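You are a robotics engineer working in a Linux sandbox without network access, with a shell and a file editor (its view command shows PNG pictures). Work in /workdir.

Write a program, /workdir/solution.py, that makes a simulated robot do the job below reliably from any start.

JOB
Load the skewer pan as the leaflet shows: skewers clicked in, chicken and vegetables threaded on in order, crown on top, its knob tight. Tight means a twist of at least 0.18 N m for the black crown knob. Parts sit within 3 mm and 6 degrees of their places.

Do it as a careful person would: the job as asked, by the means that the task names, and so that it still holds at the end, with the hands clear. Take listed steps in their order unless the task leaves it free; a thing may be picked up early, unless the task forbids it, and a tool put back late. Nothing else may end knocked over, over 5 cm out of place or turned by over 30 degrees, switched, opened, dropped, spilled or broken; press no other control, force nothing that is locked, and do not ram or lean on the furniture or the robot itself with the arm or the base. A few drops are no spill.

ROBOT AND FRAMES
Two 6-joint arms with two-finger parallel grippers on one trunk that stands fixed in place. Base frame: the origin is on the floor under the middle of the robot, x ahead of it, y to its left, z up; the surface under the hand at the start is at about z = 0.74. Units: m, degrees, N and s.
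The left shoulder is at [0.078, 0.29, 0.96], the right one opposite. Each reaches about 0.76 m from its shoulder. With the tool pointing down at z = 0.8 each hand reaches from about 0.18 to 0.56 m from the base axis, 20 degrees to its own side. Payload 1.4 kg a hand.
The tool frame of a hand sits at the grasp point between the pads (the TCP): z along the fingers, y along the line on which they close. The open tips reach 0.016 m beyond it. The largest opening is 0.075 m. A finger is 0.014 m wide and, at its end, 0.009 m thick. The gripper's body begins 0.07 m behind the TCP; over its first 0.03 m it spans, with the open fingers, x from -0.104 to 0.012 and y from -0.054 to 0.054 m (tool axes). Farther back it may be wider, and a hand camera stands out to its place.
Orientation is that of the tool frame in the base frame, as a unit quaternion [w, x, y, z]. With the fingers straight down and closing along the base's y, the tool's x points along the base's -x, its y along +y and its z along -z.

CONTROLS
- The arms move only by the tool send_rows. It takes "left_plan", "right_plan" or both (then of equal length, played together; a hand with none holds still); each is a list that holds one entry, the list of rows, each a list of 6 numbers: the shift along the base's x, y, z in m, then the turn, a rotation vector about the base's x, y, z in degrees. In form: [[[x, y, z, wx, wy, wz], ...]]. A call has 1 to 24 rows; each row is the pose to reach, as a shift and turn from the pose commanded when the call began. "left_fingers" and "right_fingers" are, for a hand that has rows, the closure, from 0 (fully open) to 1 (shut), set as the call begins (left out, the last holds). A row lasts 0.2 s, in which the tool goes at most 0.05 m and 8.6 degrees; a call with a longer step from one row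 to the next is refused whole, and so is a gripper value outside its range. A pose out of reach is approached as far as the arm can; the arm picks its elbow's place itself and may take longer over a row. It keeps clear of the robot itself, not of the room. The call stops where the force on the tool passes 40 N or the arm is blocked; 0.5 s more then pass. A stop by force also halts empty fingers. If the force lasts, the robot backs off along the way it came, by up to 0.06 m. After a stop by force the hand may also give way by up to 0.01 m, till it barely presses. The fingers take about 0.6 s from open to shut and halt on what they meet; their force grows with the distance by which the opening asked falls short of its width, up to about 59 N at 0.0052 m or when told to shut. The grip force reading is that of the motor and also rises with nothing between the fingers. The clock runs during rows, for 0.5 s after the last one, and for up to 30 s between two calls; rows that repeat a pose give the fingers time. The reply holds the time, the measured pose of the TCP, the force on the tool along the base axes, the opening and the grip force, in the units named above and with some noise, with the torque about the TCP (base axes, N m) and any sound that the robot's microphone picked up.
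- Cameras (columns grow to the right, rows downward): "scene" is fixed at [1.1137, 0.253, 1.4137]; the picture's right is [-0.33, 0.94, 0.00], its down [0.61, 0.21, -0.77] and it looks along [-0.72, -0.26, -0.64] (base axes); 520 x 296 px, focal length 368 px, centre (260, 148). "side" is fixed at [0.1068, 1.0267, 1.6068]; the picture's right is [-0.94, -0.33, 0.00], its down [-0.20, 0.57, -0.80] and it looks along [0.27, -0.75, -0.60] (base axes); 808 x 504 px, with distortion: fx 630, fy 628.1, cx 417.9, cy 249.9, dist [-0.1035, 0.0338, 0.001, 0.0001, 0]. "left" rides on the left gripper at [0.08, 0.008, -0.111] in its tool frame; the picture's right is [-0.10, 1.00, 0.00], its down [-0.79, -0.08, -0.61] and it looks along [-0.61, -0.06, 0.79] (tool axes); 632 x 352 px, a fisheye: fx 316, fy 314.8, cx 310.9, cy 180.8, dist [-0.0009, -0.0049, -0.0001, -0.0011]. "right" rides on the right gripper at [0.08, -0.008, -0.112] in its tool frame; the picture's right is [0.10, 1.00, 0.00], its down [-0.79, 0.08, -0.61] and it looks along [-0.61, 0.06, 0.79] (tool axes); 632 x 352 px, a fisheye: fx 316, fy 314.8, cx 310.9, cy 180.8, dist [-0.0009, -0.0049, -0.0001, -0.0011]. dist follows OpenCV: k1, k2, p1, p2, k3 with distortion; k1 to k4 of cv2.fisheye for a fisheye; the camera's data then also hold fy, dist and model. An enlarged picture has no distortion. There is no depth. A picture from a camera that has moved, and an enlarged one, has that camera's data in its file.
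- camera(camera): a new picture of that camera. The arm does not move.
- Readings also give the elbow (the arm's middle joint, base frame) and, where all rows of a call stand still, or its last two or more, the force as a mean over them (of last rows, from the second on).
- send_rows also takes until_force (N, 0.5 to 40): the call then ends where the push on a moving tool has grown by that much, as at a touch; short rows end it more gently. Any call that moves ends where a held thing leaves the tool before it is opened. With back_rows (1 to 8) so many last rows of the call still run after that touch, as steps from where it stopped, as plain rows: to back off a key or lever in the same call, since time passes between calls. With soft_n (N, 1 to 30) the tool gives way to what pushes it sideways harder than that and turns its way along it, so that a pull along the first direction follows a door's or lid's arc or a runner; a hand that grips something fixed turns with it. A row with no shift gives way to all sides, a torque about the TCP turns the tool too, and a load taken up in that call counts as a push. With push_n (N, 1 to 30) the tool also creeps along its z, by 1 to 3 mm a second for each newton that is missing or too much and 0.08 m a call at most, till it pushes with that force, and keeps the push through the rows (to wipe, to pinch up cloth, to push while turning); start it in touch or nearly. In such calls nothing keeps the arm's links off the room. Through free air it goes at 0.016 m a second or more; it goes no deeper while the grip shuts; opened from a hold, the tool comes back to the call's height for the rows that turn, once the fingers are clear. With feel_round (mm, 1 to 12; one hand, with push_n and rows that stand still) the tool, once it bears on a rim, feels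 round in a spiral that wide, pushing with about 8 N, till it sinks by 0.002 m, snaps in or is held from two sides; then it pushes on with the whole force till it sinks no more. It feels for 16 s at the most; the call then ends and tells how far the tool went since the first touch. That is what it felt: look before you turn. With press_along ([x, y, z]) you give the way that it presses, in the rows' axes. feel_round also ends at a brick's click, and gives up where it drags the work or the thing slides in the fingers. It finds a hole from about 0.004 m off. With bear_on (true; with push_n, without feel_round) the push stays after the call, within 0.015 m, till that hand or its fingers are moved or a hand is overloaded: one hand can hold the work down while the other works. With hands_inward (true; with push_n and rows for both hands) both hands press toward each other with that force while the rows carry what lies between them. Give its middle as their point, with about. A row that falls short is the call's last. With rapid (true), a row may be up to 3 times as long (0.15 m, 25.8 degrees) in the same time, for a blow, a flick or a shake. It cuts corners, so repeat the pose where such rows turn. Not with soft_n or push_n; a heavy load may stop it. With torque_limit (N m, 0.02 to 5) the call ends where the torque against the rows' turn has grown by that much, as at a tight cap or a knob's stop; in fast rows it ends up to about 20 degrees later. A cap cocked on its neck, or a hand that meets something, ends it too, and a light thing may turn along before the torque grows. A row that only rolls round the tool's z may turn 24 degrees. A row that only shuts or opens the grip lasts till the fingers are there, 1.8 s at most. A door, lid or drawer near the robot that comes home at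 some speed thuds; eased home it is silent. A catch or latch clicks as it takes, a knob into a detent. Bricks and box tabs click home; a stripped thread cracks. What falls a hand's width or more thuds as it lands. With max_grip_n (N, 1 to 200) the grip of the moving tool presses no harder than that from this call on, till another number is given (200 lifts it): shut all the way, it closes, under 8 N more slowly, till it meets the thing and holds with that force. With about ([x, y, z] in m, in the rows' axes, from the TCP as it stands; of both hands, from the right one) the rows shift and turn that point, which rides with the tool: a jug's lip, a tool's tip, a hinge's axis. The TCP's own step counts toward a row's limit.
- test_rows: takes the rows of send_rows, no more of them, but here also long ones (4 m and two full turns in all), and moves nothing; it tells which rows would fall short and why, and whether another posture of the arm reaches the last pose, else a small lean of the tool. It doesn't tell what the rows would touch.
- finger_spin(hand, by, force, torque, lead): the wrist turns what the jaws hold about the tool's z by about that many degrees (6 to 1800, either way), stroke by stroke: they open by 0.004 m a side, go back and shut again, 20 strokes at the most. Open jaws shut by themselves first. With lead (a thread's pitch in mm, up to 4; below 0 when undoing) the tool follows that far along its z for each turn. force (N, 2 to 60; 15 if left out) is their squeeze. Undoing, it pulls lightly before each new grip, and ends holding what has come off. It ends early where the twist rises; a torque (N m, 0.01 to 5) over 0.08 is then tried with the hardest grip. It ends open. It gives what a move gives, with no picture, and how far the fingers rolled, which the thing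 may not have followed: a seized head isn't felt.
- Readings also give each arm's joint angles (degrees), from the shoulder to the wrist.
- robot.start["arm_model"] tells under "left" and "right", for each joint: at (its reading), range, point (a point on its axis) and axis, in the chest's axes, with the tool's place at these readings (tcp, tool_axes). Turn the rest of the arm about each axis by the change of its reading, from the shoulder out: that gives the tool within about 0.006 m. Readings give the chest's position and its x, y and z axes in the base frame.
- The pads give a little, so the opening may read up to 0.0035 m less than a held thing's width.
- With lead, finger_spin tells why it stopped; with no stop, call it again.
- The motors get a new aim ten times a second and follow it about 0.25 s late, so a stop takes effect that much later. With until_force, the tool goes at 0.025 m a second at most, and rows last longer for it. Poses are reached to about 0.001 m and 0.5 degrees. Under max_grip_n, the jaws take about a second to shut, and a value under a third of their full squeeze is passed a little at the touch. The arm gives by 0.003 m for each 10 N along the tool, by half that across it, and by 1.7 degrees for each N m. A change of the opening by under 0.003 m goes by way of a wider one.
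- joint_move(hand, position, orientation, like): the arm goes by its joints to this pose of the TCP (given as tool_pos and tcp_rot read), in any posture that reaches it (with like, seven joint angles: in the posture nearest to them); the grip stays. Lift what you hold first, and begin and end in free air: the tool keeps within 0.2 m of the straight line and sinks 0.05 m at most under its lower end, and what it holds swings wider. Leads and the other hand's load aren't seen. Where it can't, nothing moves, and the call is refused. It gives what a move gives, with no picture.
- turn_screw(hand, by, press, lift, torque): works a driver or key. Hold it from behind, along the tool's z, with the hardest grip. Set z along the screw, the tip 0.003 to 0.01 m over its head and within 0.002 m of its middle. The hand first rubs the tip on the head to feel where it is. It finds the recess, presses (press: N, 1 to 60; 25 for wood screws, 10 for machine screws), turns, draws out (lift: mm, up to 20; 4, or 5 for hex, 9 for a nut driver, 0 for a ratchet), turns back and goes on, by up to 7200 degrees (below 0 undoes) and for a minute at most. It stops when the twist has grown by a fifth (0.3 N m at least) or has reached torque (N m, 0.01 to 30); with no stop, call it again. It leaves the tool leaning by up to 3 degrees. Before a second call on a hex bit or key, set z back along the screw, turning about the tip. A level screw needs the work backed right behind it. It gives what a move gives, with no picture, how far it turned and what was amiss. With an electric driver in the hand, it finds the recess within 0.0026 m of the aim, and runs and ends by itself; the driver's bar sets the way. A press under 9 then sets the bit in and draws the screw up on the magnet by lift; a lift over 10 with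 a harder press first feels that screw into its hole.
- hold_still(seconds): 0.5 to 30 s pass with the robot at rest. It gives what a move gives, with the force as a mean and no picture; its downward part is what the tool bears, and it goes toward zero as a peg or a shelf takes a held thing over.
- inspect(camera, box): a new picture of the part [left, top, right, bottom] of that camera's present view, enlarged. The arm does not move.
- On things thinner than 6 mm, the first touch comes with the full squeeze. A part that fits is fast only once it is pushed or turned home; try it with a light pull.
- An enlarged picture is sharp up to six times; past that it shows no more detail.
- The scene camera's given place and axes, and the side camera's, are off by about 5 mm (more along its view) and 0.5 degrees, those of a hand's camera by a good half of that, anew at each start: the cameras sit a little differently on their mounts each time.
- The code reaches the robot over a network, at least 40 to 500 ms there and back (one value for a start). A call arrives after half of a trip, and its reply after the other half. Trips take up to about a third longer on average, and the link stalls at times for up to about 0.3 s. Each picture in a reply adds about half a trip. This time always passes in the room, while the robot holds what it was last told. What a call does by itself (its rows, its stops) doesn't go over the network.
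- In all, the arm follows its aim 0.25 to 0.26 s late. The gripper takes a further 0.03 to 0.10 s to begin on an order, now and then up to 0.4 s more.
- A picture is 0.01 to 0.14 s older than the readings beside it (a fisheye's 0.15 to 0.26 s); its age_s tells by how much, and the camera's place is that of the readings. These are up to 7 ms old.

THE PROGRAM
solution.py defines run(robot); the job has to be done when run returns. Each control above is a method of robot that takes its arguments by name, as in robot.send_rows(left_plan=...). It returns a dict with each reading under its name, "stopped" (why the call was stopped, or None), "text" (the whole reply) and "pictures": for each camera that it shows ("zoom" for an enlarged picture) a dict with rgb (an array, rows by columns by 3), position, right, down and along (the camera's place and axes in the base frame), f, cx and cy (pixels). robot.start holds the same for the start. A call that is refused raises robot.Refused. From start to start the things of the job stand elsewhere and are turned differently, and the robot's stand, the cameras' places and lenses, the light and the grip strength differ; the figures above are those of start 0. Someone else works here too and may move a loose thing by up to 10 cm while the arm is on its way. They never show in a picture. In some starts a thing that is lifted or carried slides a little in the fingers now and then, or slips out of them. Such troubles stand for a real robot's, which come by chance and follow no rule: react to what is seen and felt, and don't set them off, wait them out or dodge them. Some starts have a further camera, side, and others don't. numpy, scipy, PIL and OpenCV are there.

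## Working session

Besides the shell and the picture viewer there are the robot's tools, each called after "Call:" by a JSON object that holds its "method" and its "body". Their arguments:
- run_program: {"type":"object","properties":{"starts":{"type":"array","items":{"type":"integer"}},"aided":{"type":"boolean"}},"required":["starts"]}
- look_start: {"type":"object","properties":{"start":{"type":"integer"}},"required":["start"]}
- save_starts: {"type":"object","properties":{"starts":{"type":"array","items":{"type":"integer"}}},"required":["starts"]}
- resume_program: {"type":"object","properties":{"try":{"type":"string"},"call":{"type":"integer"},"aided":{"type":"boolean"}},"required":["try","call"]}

Start 0 reads:
clock: 0.0
left_tool_pos: [0.3038, 0.1466, 0.9583]
left_tcp_rot: [0.012, 0.006, 1.0, 0.002]
left_wrist_force: [-0.3, -0.2, 0.9]
left_torque: [0.02, -0.03, -0.03]
left_finger_gap: 0.0749
left_finger_force: 0.0
left_joint angles: [28.7, 11.0, 0.0, 96.9, 70.9, 90.8, 28.0]
left_elbow: [0.1219, 0.2677, 1.2195]
right_tool_pos: [0.3775, -0.1892, 0.9599]
right_tcp_rot: [0.005, -0.005, 1.0, 0.004]
right_wrist_force: [0.4, 1.0, 0.3]
right_torque: [0.03, 0.01, 0.01]
right_finger_gap: 0.075
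right_finger_force: 0.2
right_joint angles: [17.0, 23.0, 0.0, 81.4, 74.9, 89.7, 16.4]
right_elbow: [0.1775, -0.2663, 1.2029]
chest position: [0.0024, -0.0007, 0.9588]
chest axes: [[1.0, 0.0, 0.0], [0.0, 1.0, 0.0], [0.0, 0.0, 1.0]]
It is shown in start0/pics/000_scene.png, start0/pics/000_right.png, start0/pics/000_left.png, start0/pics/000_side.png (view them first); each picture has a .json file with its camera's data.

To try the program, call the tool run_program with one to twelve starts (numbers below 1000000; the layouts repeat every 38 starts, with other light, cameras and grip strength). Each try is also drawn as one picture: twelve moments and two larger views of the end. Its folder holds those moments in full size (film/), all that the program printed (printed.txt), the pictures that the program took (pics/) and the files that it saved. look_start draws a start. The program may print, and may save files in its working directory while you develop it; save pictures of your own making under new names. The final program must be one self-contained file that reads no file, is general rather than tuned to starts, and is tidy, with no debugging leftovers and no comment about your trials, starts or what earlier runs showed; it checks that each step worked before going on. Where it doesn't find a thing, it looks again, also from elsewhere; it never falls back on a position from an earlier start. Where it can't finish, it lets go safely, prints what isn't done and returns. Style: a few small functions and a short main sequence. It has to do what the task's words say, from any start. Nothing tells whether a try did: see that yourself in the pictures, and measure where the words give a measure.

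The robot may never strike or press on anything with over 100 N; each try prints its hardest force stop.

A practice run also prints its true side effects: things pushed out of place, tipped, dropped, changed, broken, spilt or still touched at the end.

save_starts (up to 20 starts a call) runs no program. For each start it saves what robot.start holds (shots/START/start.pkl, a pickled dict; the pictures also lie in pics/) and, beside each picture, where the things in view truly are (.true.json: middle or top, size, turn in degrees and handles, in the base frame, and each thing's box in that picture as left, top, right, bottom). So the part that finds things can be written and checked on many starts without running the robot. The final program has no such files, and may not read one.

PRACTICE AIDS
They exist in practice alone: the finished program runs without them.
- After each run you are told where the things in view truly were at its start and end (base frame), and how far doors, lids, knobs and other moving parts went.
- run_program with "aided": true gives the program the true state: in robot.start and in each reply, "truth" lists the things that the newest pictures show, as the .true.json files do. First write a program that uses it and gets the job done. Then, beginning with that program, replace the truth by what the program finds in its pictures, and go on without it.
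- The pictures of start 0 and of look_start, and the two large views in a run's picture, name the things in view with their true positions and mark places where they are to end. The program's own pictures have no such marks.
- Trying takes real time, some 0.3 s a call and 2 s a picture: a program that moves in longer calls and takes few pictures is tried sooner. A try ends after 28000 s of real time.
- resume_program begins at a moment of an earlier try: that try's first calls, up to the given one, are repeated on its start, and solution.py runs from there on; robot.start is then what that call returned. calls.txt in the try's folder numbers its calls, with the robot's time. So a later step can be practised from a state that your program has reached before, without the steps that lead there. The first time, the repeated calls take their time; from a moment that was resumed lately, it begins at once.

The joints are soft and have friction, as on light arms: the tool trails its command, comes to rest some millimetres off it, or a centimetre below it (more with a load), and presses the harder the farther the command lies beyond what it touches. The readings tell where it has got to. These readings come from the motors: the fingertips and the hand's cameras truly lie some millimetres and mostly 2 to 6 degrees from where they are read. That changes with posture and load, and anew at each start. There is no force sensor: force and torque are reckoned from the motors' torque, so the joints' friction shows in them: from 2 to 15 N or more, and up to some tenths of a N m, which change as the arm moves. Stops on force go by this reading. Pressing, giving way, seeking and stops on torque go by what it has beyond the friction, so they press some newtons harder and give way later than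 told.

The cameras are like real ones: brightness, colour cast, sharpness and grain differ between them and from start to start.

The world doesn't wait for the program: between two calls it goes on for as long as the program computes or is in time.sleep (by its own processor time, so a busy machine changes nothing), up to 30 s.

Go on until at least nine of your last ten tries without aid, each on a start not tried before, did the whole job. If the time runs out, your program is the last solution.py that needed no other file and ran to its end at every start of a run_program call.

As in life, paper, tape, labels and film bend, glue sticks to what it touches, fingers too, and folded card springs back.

```bash
cd /workdir; ls -laR . | head -50; cat start0/pics/*.json; nproc; free -g; python3 -c "import cv2, scipy, numpy; print(cv2.__version__, scipy.__version__, numpy.__version__)"; pip list 2>/dev/null
```

```text
.:
total 16
drwxr-xr-x  4 agent agent 4096 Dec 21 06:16 .
drwxr-xr-x 22 root  root  4096 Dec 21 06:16 ..
drwxr-xr-x  2 agent agent 4096 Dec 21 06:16 pics
drwxr-xr-x  3 agent agent 4096 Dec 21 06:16 start0

./pics:
total 8
drwxr-xr-x 2 agent agent 4096 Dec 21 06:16 .
drwxr-xr-x 4 agent agent 4096 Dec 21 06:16 ..

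./start0:
total 12
drwxr-xr-x 3 agent agent 4096 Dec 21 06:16 .
drwxr-xr-x 4 agent agent 4096 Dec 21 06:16 ..
drwxr-xr-x 2 agent agent 4096 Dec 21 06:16 pics

./start0/pics:
total 1452
drwxr-xr-x 2 agent agent   4096 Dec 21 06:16 .
drwxr-xr-x 3 agent agent   4096 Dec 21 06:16 ..
-rw-r--r-- 1 agent agent    274 Jan  1  1970 000_left.json
-rw-r--r-- 1 agent agent 312645 Jan  1  1970 000_left.png
-rw-r--r-- 1 agent agent    277 Jan  1  1970 000_right.json
-rw-r--r-- 1 agent agent 302221 Jan  1  1970 000_right.png
-rw-r--r-- 1 agent agent    196 Jan  1  1970 000_scene.json
-rw-r--r-- 1 agent agent 271731 Jan  1  1970 000_scene.png
-rw-r--r-- 1 agent agent    276 Jan  1  1970 000_side.json
-rw-r--r-- 1 agent agent 566739 Jan  1  1970 000_side.png
{"position": [0.221, 0.1548, 1.0704], "right": [0.1093, 0.994, 0.0042], "down": [0.7701, -0.0875, 0.6319], "along": [0.6285, -0.0658, -0.7751], "f": 316.0, "cx": 310.9, "cy": 180.8, "fy": 314.8, "dist": [-0.0009, -0.0049, -0.0001, -0.0011], "model": "fisheye", "age_s": 0.2}{"position": [0.2975, -0.1992, 1.0705], "right": [-0.1093, 0.994, 0.0076], "down": [0.7792, 0.0809, 0.6215], "along": [0.6171, 0.0739, -0.7834], "f": 316.0, "cx": 310.9, "cy": 180.8, "fy": 314.8, "dist": [-0.0009, -0.0049, -0.0001, -0.0011], "model": "fisheye", "age_s": 0.204}{"position": [1.1137, 0.253, 1.4137], "right": [-0.3334, 0.9428, 0.0], "down": [0.6054, 0.2141, -0.7666], "along": [-0.7228, -0.2556, -0.6421], "f": 368.5, "cx": 260.0, "cy": 148.0, "age_s": 0.11}{"position": [0.1068, 1.0267, 1.6068], "right": [-0.9425, -0.3343, 0.0], "down": [-0.2022, 0.5701, -0.7963], "along": [0.2662, -0.7505, -0.6049], "f": 630.0, "cx": 417.9, "cy": 249.9, "fy": 628.1, "dist": [-0.1035, 0.0338, 0.001, 0.0001, 0], "model": "radial", "age_s": 0.097}2
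               total        used        free      shared  buff/cache   available
Mem:               3           0           3           0           0           3
Swap:              0           0           0
4.12.0 1.16.1 2.3.5
```

View /workdir/start0/pics/000_scene.png

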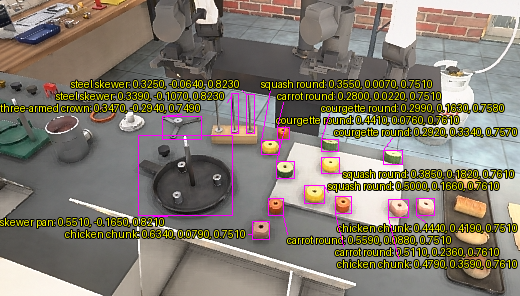

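View /workdir/start0/pics/000_side.png

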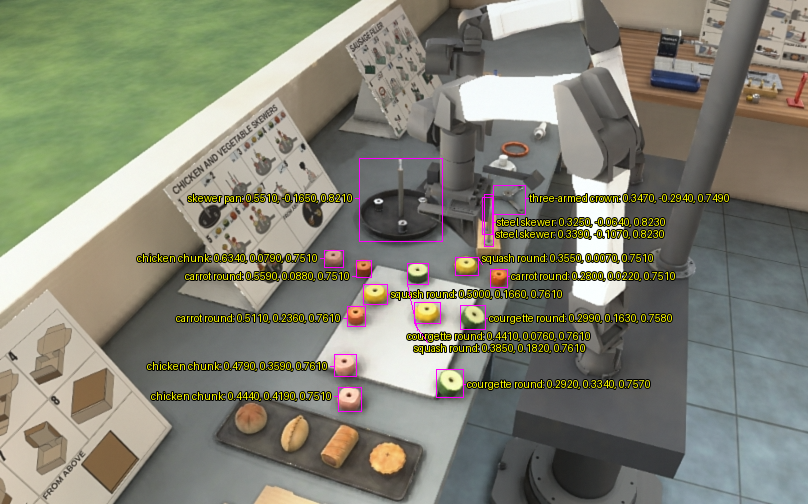

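View /workdir/start0/pics/000_left.png

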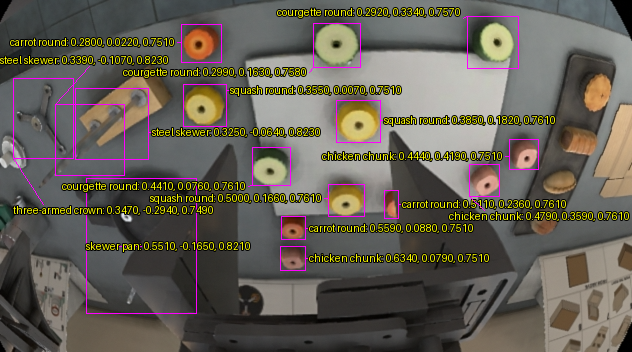

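View /workdir/start0/pics/000_right.png

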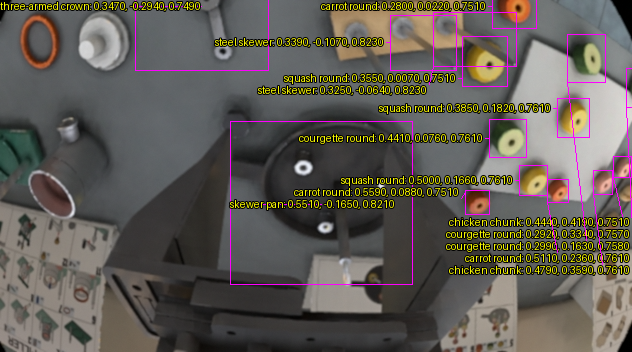

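Call:
{"method": "save_starts", "body": {"starts": [0,1,2,3,4,5,6,7,8,9,10,11,12,13,14,15,16,17,18,19]}}

```text
shots/0: start.pkl, pics/000_scene.true.json, pics/000_right.true.json, pics/000_left.true.json, pics/000_side.true.json
shots/1: start.pkl, pics/000_scene.true.json, pics/000_right.true.json, pics/000_left.true.json, pics/000_side.true.json
shots/2: start.pkl, pics/000_scene.true.json, pics/000_right.true.json, pics/000_left.true.json, pics/000_side.true.json
shots/3: start.pkl, pics/000_scene.true.json, pics/000_right.true.json, pics/000_left.true.json, pics/000_side.true.json
shots/4: start.pkl, pics/000_scene.true.json, pics/000_right.true.json, pics/000_left.true.json, pics/000_side.true.json
shots/5: start.pkl, pics/000_scene.true.json, pics/000_right.true.json, pics/000_left.true.json, pics/000_side.true.json
shots/6: start.pkl, pics/000_scene.true.json, pics/000_right.true.json, pics/000_left.true.json, pics/000_side.true.json
shots/7: start.pkl, pics/000_scene.true.json, pics/000_right.true.json, pics/000_left.true.json, pics/000_side.true.json
shots/8: start.pkl, pics/000_scene.true.json, pics/000_right.true.json, pics/000_left.true.json, pics/000_side.true.json
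shots/9: start.pkl, pics/000_scene.true.json, pics/000_right.true.json, pics/000_left.true.json, pics/000_side.true.json
shots/10: start.pkl, pics/000_scene.true.json, pics/000_right.true.json, pics/000_left.true.json, pics/000_side.true.json
shots/11: start.pkl, pics/000_scene.true.json, pics/000_right.true.json, pics/000_left.true.json, pics/000_side.true.json
shots/12: start.pkl, pics/000_scene.true.json, pics/000_right.true.json, pics/000_left.true.json, pics/000_side.true.json
shots/13: start.pkl, pics/000_scene.true.json, pics/000_right.true.json, pics/000_left.true.json, pics/000_side.true.json
shots/14: start.pkl, pics/000_scene.true.json, pics/000_right.true.json, pics/000_left.true.json, pics/000_side.true.json
shots/15: start.pkl, pics/000_scene.true.json, pics/000_right.true.json, pics/000_left.true.json, pics/000_side.true.json
shots/16: start.pkl, pics/000_scene.true.json, pics/000_right.true.json, pics/000_left.true.json, pics/000_side.true.json
shots/17: start.pkl, pics/000_scene.true.json, pics/000_right.true.json, pics/000_left.true.json, pics/000_side.true.json
shots/18: start.pkl, pics/000_scene.true.json, pics/000_right.true.json, pics/000_left.true.json, pics/000_side.true.json
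shots/19: start.pkl, pics/000_scene.true.json, pics/000_right.true.json, pics/000_left.true.json, pics/000_side.true.json
```

```bash
cd /workdir; ls -R shots | head -40; cat shots/0/pics/*scene*.true.json
```

```text
shots:
0
1
10
11
12
13
14
15
16
17
18
19
2
3
4
5
6
7
8
9

shots/0:
pics
start.pkl

shots/0/pics:
000_left.json
000_left.png
000_left.true.json
000_right.json
000_right.png
000_right.true.json
000_scene.json
000_scene.png
000_scene.true.json
000_side.json
000_side.png
000_side.true.json

{"time_s": 0.0, "things": [{"name": "skewer pan", "centre": [0.551, -0.165, 0.821], "size": [0.263, 0.196, 0.163], "yaw": -97.0, "tilt": 0, "foot_top_z": [0.74, 0.903], "box": [138, 135, 232, 215]}, {"name": "squash round", "centre": [0.5, 0.166, 0.761], "size": [0.048, 0.05, 0.022], "yaw": -84.0, "tilt": 0, "foot_top_z": [0.75, 0.772], "box": [304, 185, 324, 203]}, {"name": "chicken chunk", "centre": [0.444, 0.419, 0.751], "size": [0.038, 0.04, 0.022], "yaw": -33.0, "tilt": 0, "foot_top_z": [0.74, 0.762], "box": [416, 198, 434, 215]}, {"name": "courgette round", "centre": [0.292, 0.334, 0.757], "size": [0.042, 0.044, 0.022], "yaw": 111.0, "tilt": 17, "foot_top_z": [0.738, 0.776], "box": [383, 150, 402, 164]}, {"name": "carrot round", "centre": [0.559, 0.088, 0.751], "size": [0.032, 0.034, 0.022], "yaw": -105.0, "tilt": 0, "foot_top_z": [0.74, 0.762], "box": [268, 198, 283, 215]}, {"name": "courgette round", "centre": [0.441, 0.076, 0.761], "size": [0.042, 0.044, 0.022], "yaw": 95.0, "tilt": 0, "foot_top_z": [0.75, 0.772], "box": [276, 161, 294, 178]}, {"name": "chicken chunk", "centre": [0.634, 0.079, 0.751], "size": [0.038, 0.04, 0.022], "yaw": 67.0, "tilt": 0, "foot_top_z": [0.74, 0.762], "box": [252, 221, 269, 239]}, {"name": "courgette round", "centre": [0.299, 0.163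, 0.758], "size": [0.042, 0.044, 0.022], "yaw": 1.0, "tilt": 23, "foot_top_z": [0.739, 0.776], "box": [321, 139, 338, 151]}, {"name": "squash round", "centre": [0.385, 0.182, 0.761], "size": [0.048, 0.05, 0.022], "yaw": -118.0, "tilt": 0, "foot_top_z": [0.75, 0.772], "box": [321, 157, 339, 173]}, {"name": "carrot round", "centre": [0.511, 0.236, 0.761], "size": [0.032, 0.034, 0.022], "yaw": -61.0, "tilt": 0, "foot_top_z": [0.75, 0.772], "box": [335, 196, 351, 213]}, {"name": "chicken chunk", "centre": [0.479, 0.359, 0.761], "size": [0.038, 0.04, 0.022], "yaw": -90.0, "tilt": 0, "foot_top_z": [0.75, 0.772], "box": [388, 199, 408, 217]}, {"name": "carrot round", "centre": [0.28, 0.022, 0.751], "size": [0.032, 0.034, 0.022], "yaw": 40.0, "tilt": 0, "foot_top_z": [0.74, 0.762], "box": [277, 127, 289, 139]}, {"name": "squash round", "centre": [0.355, 0.007, 0.751], "size": [0.048, 0.05, 0.022], "yaw": -80.0, "tilt": 0, "foot_top_z": [0.74, 0.762], "box": [261, 140, 279, 154]}, {"name": "three-armed crown", "centre": [0.347, -0.294, 0.749], "size": [0.126, 0.111, 0.018], "yaw": -76.0, "tilt": 0, "foot_top_z": [0.74, 0.758], "box": [162, 116, 201, 139]}, {"name": "steel skewer", "centre": [0.325, -0.064, 0.823], "size": [0.021, 0.021, 0.147], "yaw": -72.0, "tilt": 0, "foot_top_z": [0.75, 0.897], "box": [246, 94, 254, 133]}, {"name": "steel skewer", "centre": [0.339, -0.107, 0.823], "size": [0.021, 0.021, 0.147], "yaw": -72.0, "tilt": 0, "foot_top_z": [0.75, 0.897], "box": [231, 93, 238, 133]}]}
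```

Call:
{"method": "save_starts", "body": {"starts": [20,21,22,23,24,25,26,27,28,29,30,31,32,33,34,35,36,37]}}

```text
shots/20: start.pkl, pics/000_scene.true.json, pics/000_right.true.json, pics/000_left.true.json, pics/000_side.true.json
shots/21: start.pkl, pics/000_scene.true.json, pics/000_right.true.json, pics/000_left.true.json, pics/000_side.true.json
shots/22: start.pkl, pics/000_scene.true.json, pics/000_right.true.json, pics/000_left.true.json, pics/000_side.true.json
shots/23: start.pkl, pics/000_scene.true.json, pics/000_right.true.json, pics/000_left.true.json, pics/000_side.true.json
shots/24: start.pkl, pics/000_scene.true.json, pics/000_right.true.json, pics/000_left.true.json, pics/000_side.true.json
shots/25: start.pkl, pics/000_scene.true.json, pics/000_right.true.json, pics/000_left.true.json, pics/000_side.true.json
shots/26: start.pkl, pics/000_scene.true.json, pics/000_right.true.json, pics/000_left.true.json, pics/000_side.true.json
shots/27: start.pkl, pics/000_scene.true.json, pics/000_right.true.json, pics/000_left.true.json, pics/000_side.true.json
shots/28: start.pkl, pics/000_scene.true.json, pics/000_right.true.json, pics/000_left.true.json, pics/000_side.true.json
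shots/29: start.pkl, pics/000_scene.true.json, pics/000_right.true.json, pics/000_left.true.json, pics/000_side.true.json
shots/30: start.pkl, pics/000_scene.true.json, pics/000_right.true.json, pics/000_left.true.json, pics/000_side.true.json
shots/31: start.pkl, pics/000_scene.true.json, pics/000_right.true.json, pics/000_left.true.json, pics/000_side.true.json
shots/32: start.pkl, pics/000_scene.true.json, pics/000_right.true.json, pics/000_left.true.json, pics/000_side.true.json
shots/33: start.pkl, pics/000_scene.true.json, pics/000_right.true.json, pics/000_left.true.json, pics/000_side.true.json
shots/34: start.pkl, pics/000_scene.true.json, pics/000_right.true.json, pics/000_left.true.json, pics/000_side.true.json
shots/35: start.pkl, pics/000_scene.true.json, pics/000_right.true.json, pics/000_left.true.json, pics/000_side.true.json
shots/36: start.pkl, pics/000_scene.true.json, pics/000_right.true.json, pics/000_left.true.json, pics/000_side.true.json
shots/37: start.pkl, pics/000_scene.true.json, pics/000_right.true.json, pics/000_left.true.json, pics/000_side.true.json
```

```bash
cd /workdir; python3 -c "
import pickle
s=pickle.load(open('shots/0/start.pkl','rb'))
for k,v in s.items():
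    if k!='pictures': print(k, v)
for k,v in s['pictures'].items(): print(k, {a:(b if a!='rgb' else b.shape) for a,b in v.items()})
"
python3 -c "
import cv2,numpy as np
for c in ['scene','side','left','right']:
    im=cv2.imread(f'/workdir/shots/0/pics/000_{c}.png')
    cv2.imwrite(f'/workdir/pics/s0_{c}.png',cv2.resize(im,None,fx=2.5 if c!='side' else 2,fy=2.5 if c!='side' else 2,interpolation=cv2.INTER_CUBIC))
"
```

```text
stopped None
text clock: 0.0
left_tool_pos: [0.3038, 0.1466, 0.9583]
left_tcp_rot: [0.012, 0.006, 1.0, 0.002]
left_wrist_force: [-0.3, -0.2, 0.9]
left_torque: [0.02, -0.03, -0.03]
left_finger_gap: 0.0749
left_finger_force: 0.0
left_joint angles: [28.7, 11.0, 0.0, 96.9, 70.9, 90.8, 28.0]
left_elbow: [0.1219, 0.2677, 1.2195]
right_tool_pos: [0.3775, -0.1892, 0.9599]
right_tcp_rot: [0.005, -0.005, 1.0, 0.004]
right_wrist_force: [0.4, 1.0, 0.3]
right_torque: [0.03, 0.01, 0.01]
right_finger_gap: 0.075
right_finger_force: 0.2
right_joint angles: [17.0, 23.0, 0.0, 81.4, 74.9, 89.7, 16.4]
right_elbow: [0.1775, -0.2663, 1.2029]
chest position: [0.0024, -0.0007, 0.9588]
chest axes: [[1.0, 0.0, 0.0], [0.0, 1.0, 0.0], [0.0, 0.0, 1.0]]
clock 0.0
left_tool_pos [0.3038, 0.1466, 0.9583]
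left_tcp_rot [0.012, 0.006, 1.0, 0.002]
left_wrist_force [-0.3, -0.2, 0.9]
left_torque [0.02, -0.03, -0.03]
left_finger_gap 0.0749
left_finger_force 0.0
left_joint angles [28.7, 11.0, 0.0, 96.9, 70.9, 90.8, 28.0]
left_elbow [0.1219, 0.2677, 1.2195]
right_tool_pos [0.3775, -0.1892, 0.9599]
right_tcp_rot [0.005, -0.005, 1.0, 0.004]
right_wrist_force [0.4, 1.0, 0.3]
right_torque [0.03, 0.01, 0.01]
right_finger_gap 0.075
right_finger_force 0.2
right_joint angles [17.0, 23.0, 0.0, 81.4, 74.9, 89.7, 16.4]
right_elbow [0.1775, -0.2663, 1.2029]
chest position [0.0024, -0.0007, 0.9588]
chest axes [[1.0, 0.0, 0.0], [0.0, 1.0, 0.0], [0.0, 0.0, 1.0]]
scene {'position': array([1.1137, 0.253 , 1.4137]), 'right': array([-0.3334,  0.9428,  0.    ]), 'down': array([ 0.6054,  0.2141, -0.7666]), 'along': array([-0.7228, -0.2556, -0.6421]), 'f': 368.5, 'cx': 260.0, 'cy': 148.0, 'age_s': 0.11, 'rgb': (296, 520, 3)}
right {'position': array([ 0.2975, -0.1992,  1.0705]), 'right': array([-0.1093,  0.994 ,  0.0076]), 'down': array([0.7792, 0.0809, 0.6215]), 'along': array([ 0.6171,  0.0739, -0.7834]), 'f': 316.0, 'cx': 310.9, 'cy': 180.8, 'fy': 314.8, 'dist': array([-0.0009, -0.0049, -0.0001, -0.0011]), 'model': 'fisheye', 'age_s': 0.204, 'rgb': (352, 632, 3)}
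left {'position': array([0.221 , 0.1548, 1.0704]), 'right': array([0.1093, 0.994 , 0.0042]), 'down': array([ 0.7701, -0.0875,  0.6319]), 'along': array([ 0.6285, -0.0658, -0.7751]), 'f': 316.0, 'cx': 310.9, 'cy': 180.8, 'fy': 314.8, 'dist': array([-0.0009, -0.0049, -0.0001, -0.0011]), 'model': 'fisheye', 'age_s': 0.2, 'rgb': (352, 632, 3)}
side {'position': array([0.1068, 1.0267, 1.6068]), 'right': array([-0.9425, -0.3343,  0.    ]), 'down': array([-0.2022,  0.5701, -0.7963]), 'along': array([ 0.2662, -0.7505, -0.6049]), 'f': 630.0, 'cx': 417.9, 'cy': 249.9, 'fy': 628.1, 'dist': array([-1.035e-01,  3.380e-02,  1.000e-03,  1.000e-04,  0.000e+00]), 'model': 'radial', 'age_s': 0.097, 'rgb': (504, 808, 3)}
```

View /workdir/pics/s0_side.png

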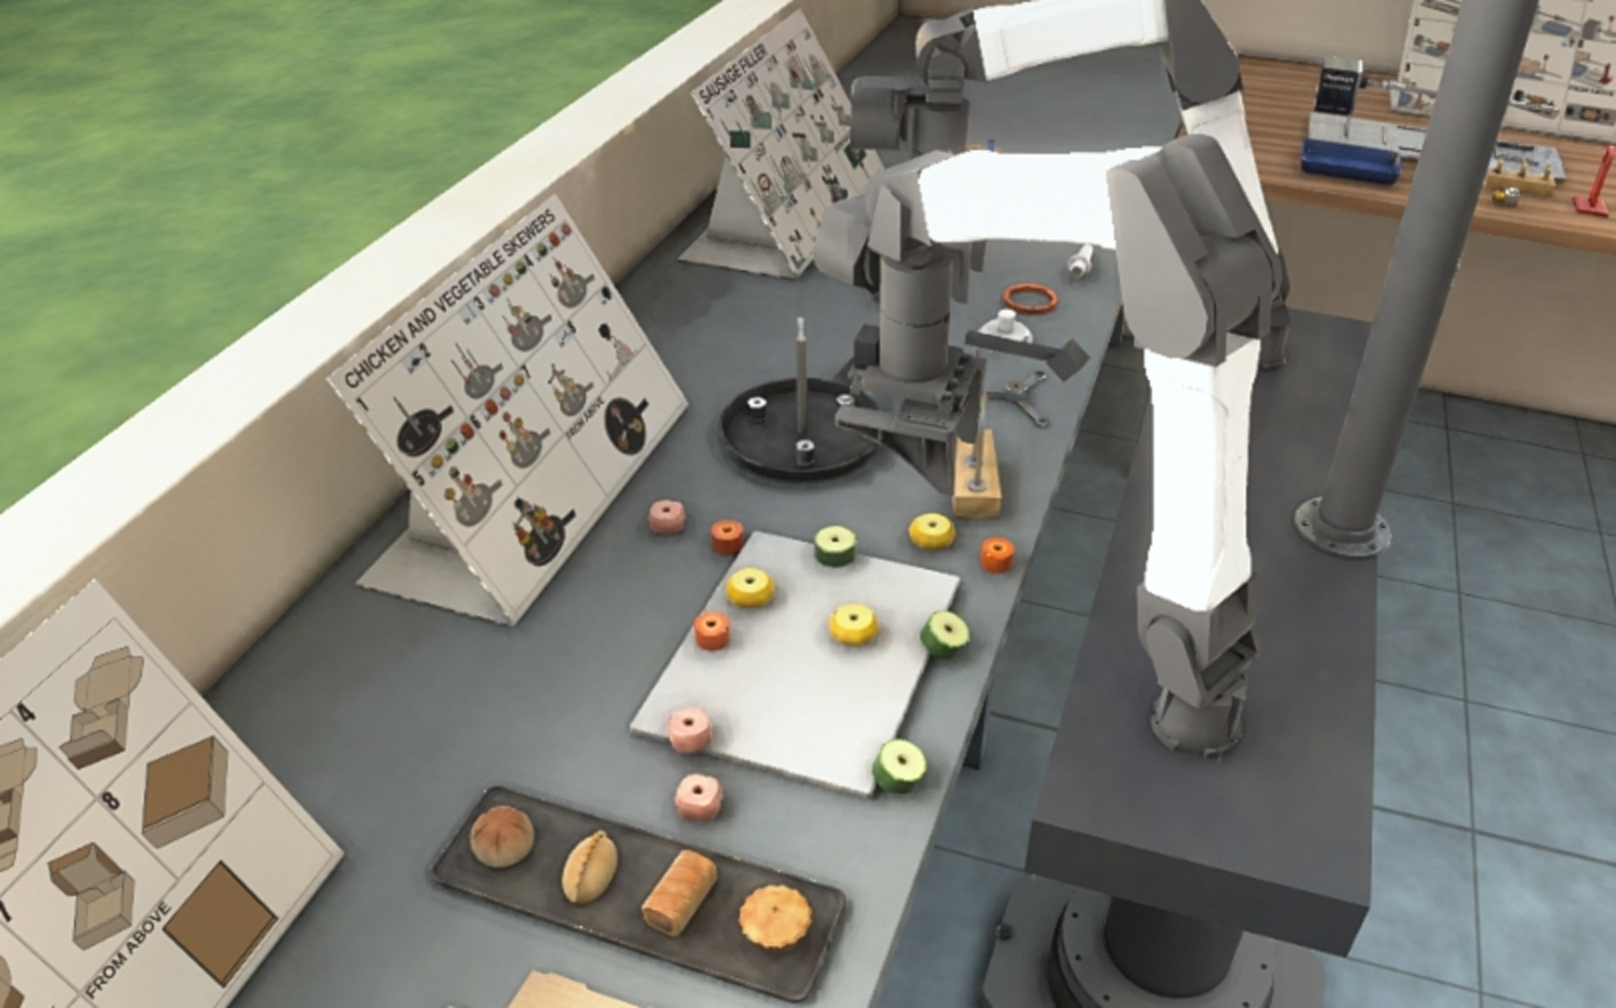

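View /workdir/pics/s0_scene.png

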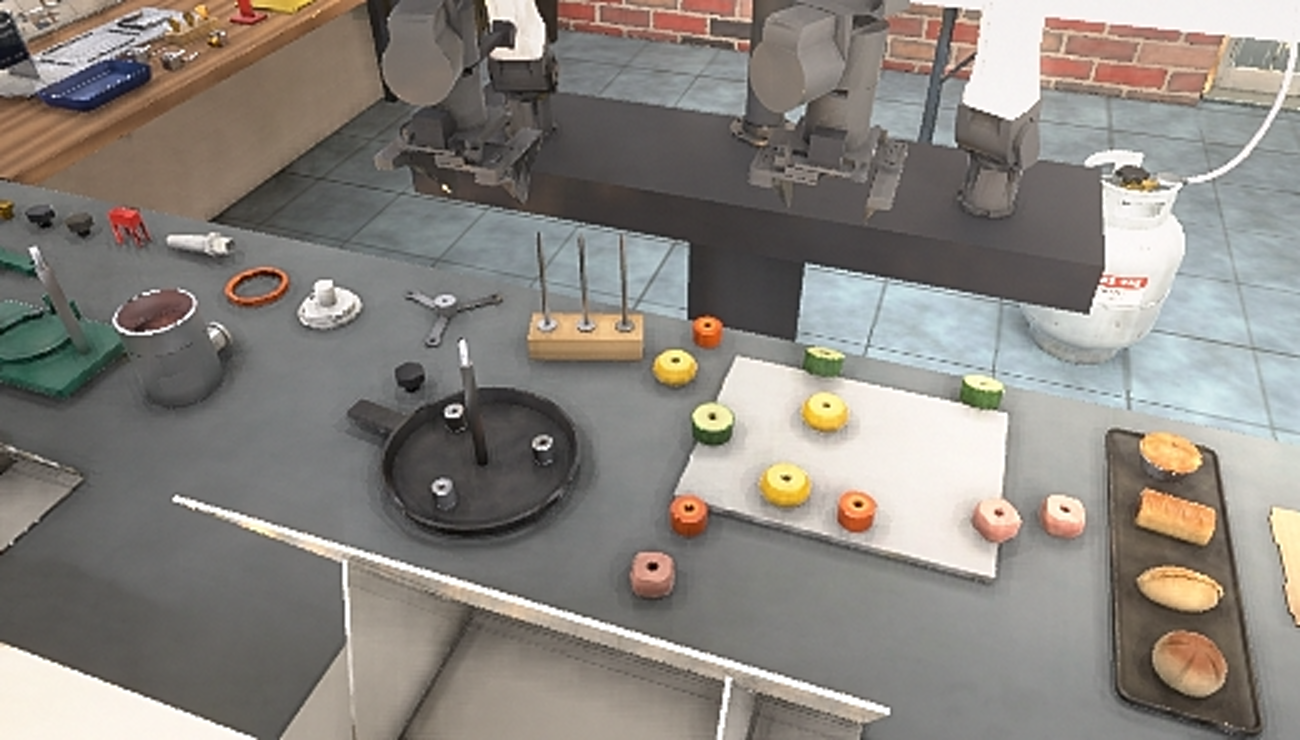

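```bash
cd /workdir; python3 -c "
import cv2,numpy as np,os
for p in range(0,38,20):
  ims=[cv2.imread(f'shots/{i}/pics/000_scene.png') for i in range(p,min(p+20,38))]
  print([im.shape for im in ims])
  ims=[cv2.resize(im,(520,296)) for im in ims]
  for k,im in enumerate(ims): cv2.putText(im,str(p+k),(5,20),0,0.7,(0,0,255),2)
  while len(ims)<20: ims.append(ims[0]*0)
  cv2.imwrite(f'pics/scenes{p}.png',np.vstack([np.hstack(ims[r*4:r*4+4]) for r in range(5)]))
print([i for i in range(38) if not os.path.exists(f'shots/{i}/pics/000_side.png')])
"
```

```text
[(296, 520, 3), (296, 520, 3), (296, 520, 3), (296, 520, 3), (296, 520, 3), (296, 520, 3), (296, 520, 3), (296, 520, 3), (296, 520, 3), (296, 520, 3), (296, 520, 3), (296, 520, 3), (296, 520, 3), (296, 520, 3), (296, 520, 3), (296, 520, 3), (296, 520, 3), (296, 520, 3), (296, 520, 3), (296, 520, 3)]
[(296, 520, 3), (296, 520, 3), (296, 520, 3), (296, 520, 3), (296, 520, 3), (296, 520, 3), (296, 520, 3), (296, 520, 3), (296, 520, 3), (296, 520, 3), (296, 520, 3), (296, 520, 3), (296, 520, 3), (296, 520, 3), (296, 520, 3), (296, 520, 3), (296, 520, 3), (296, 520, 3)]
[]
```

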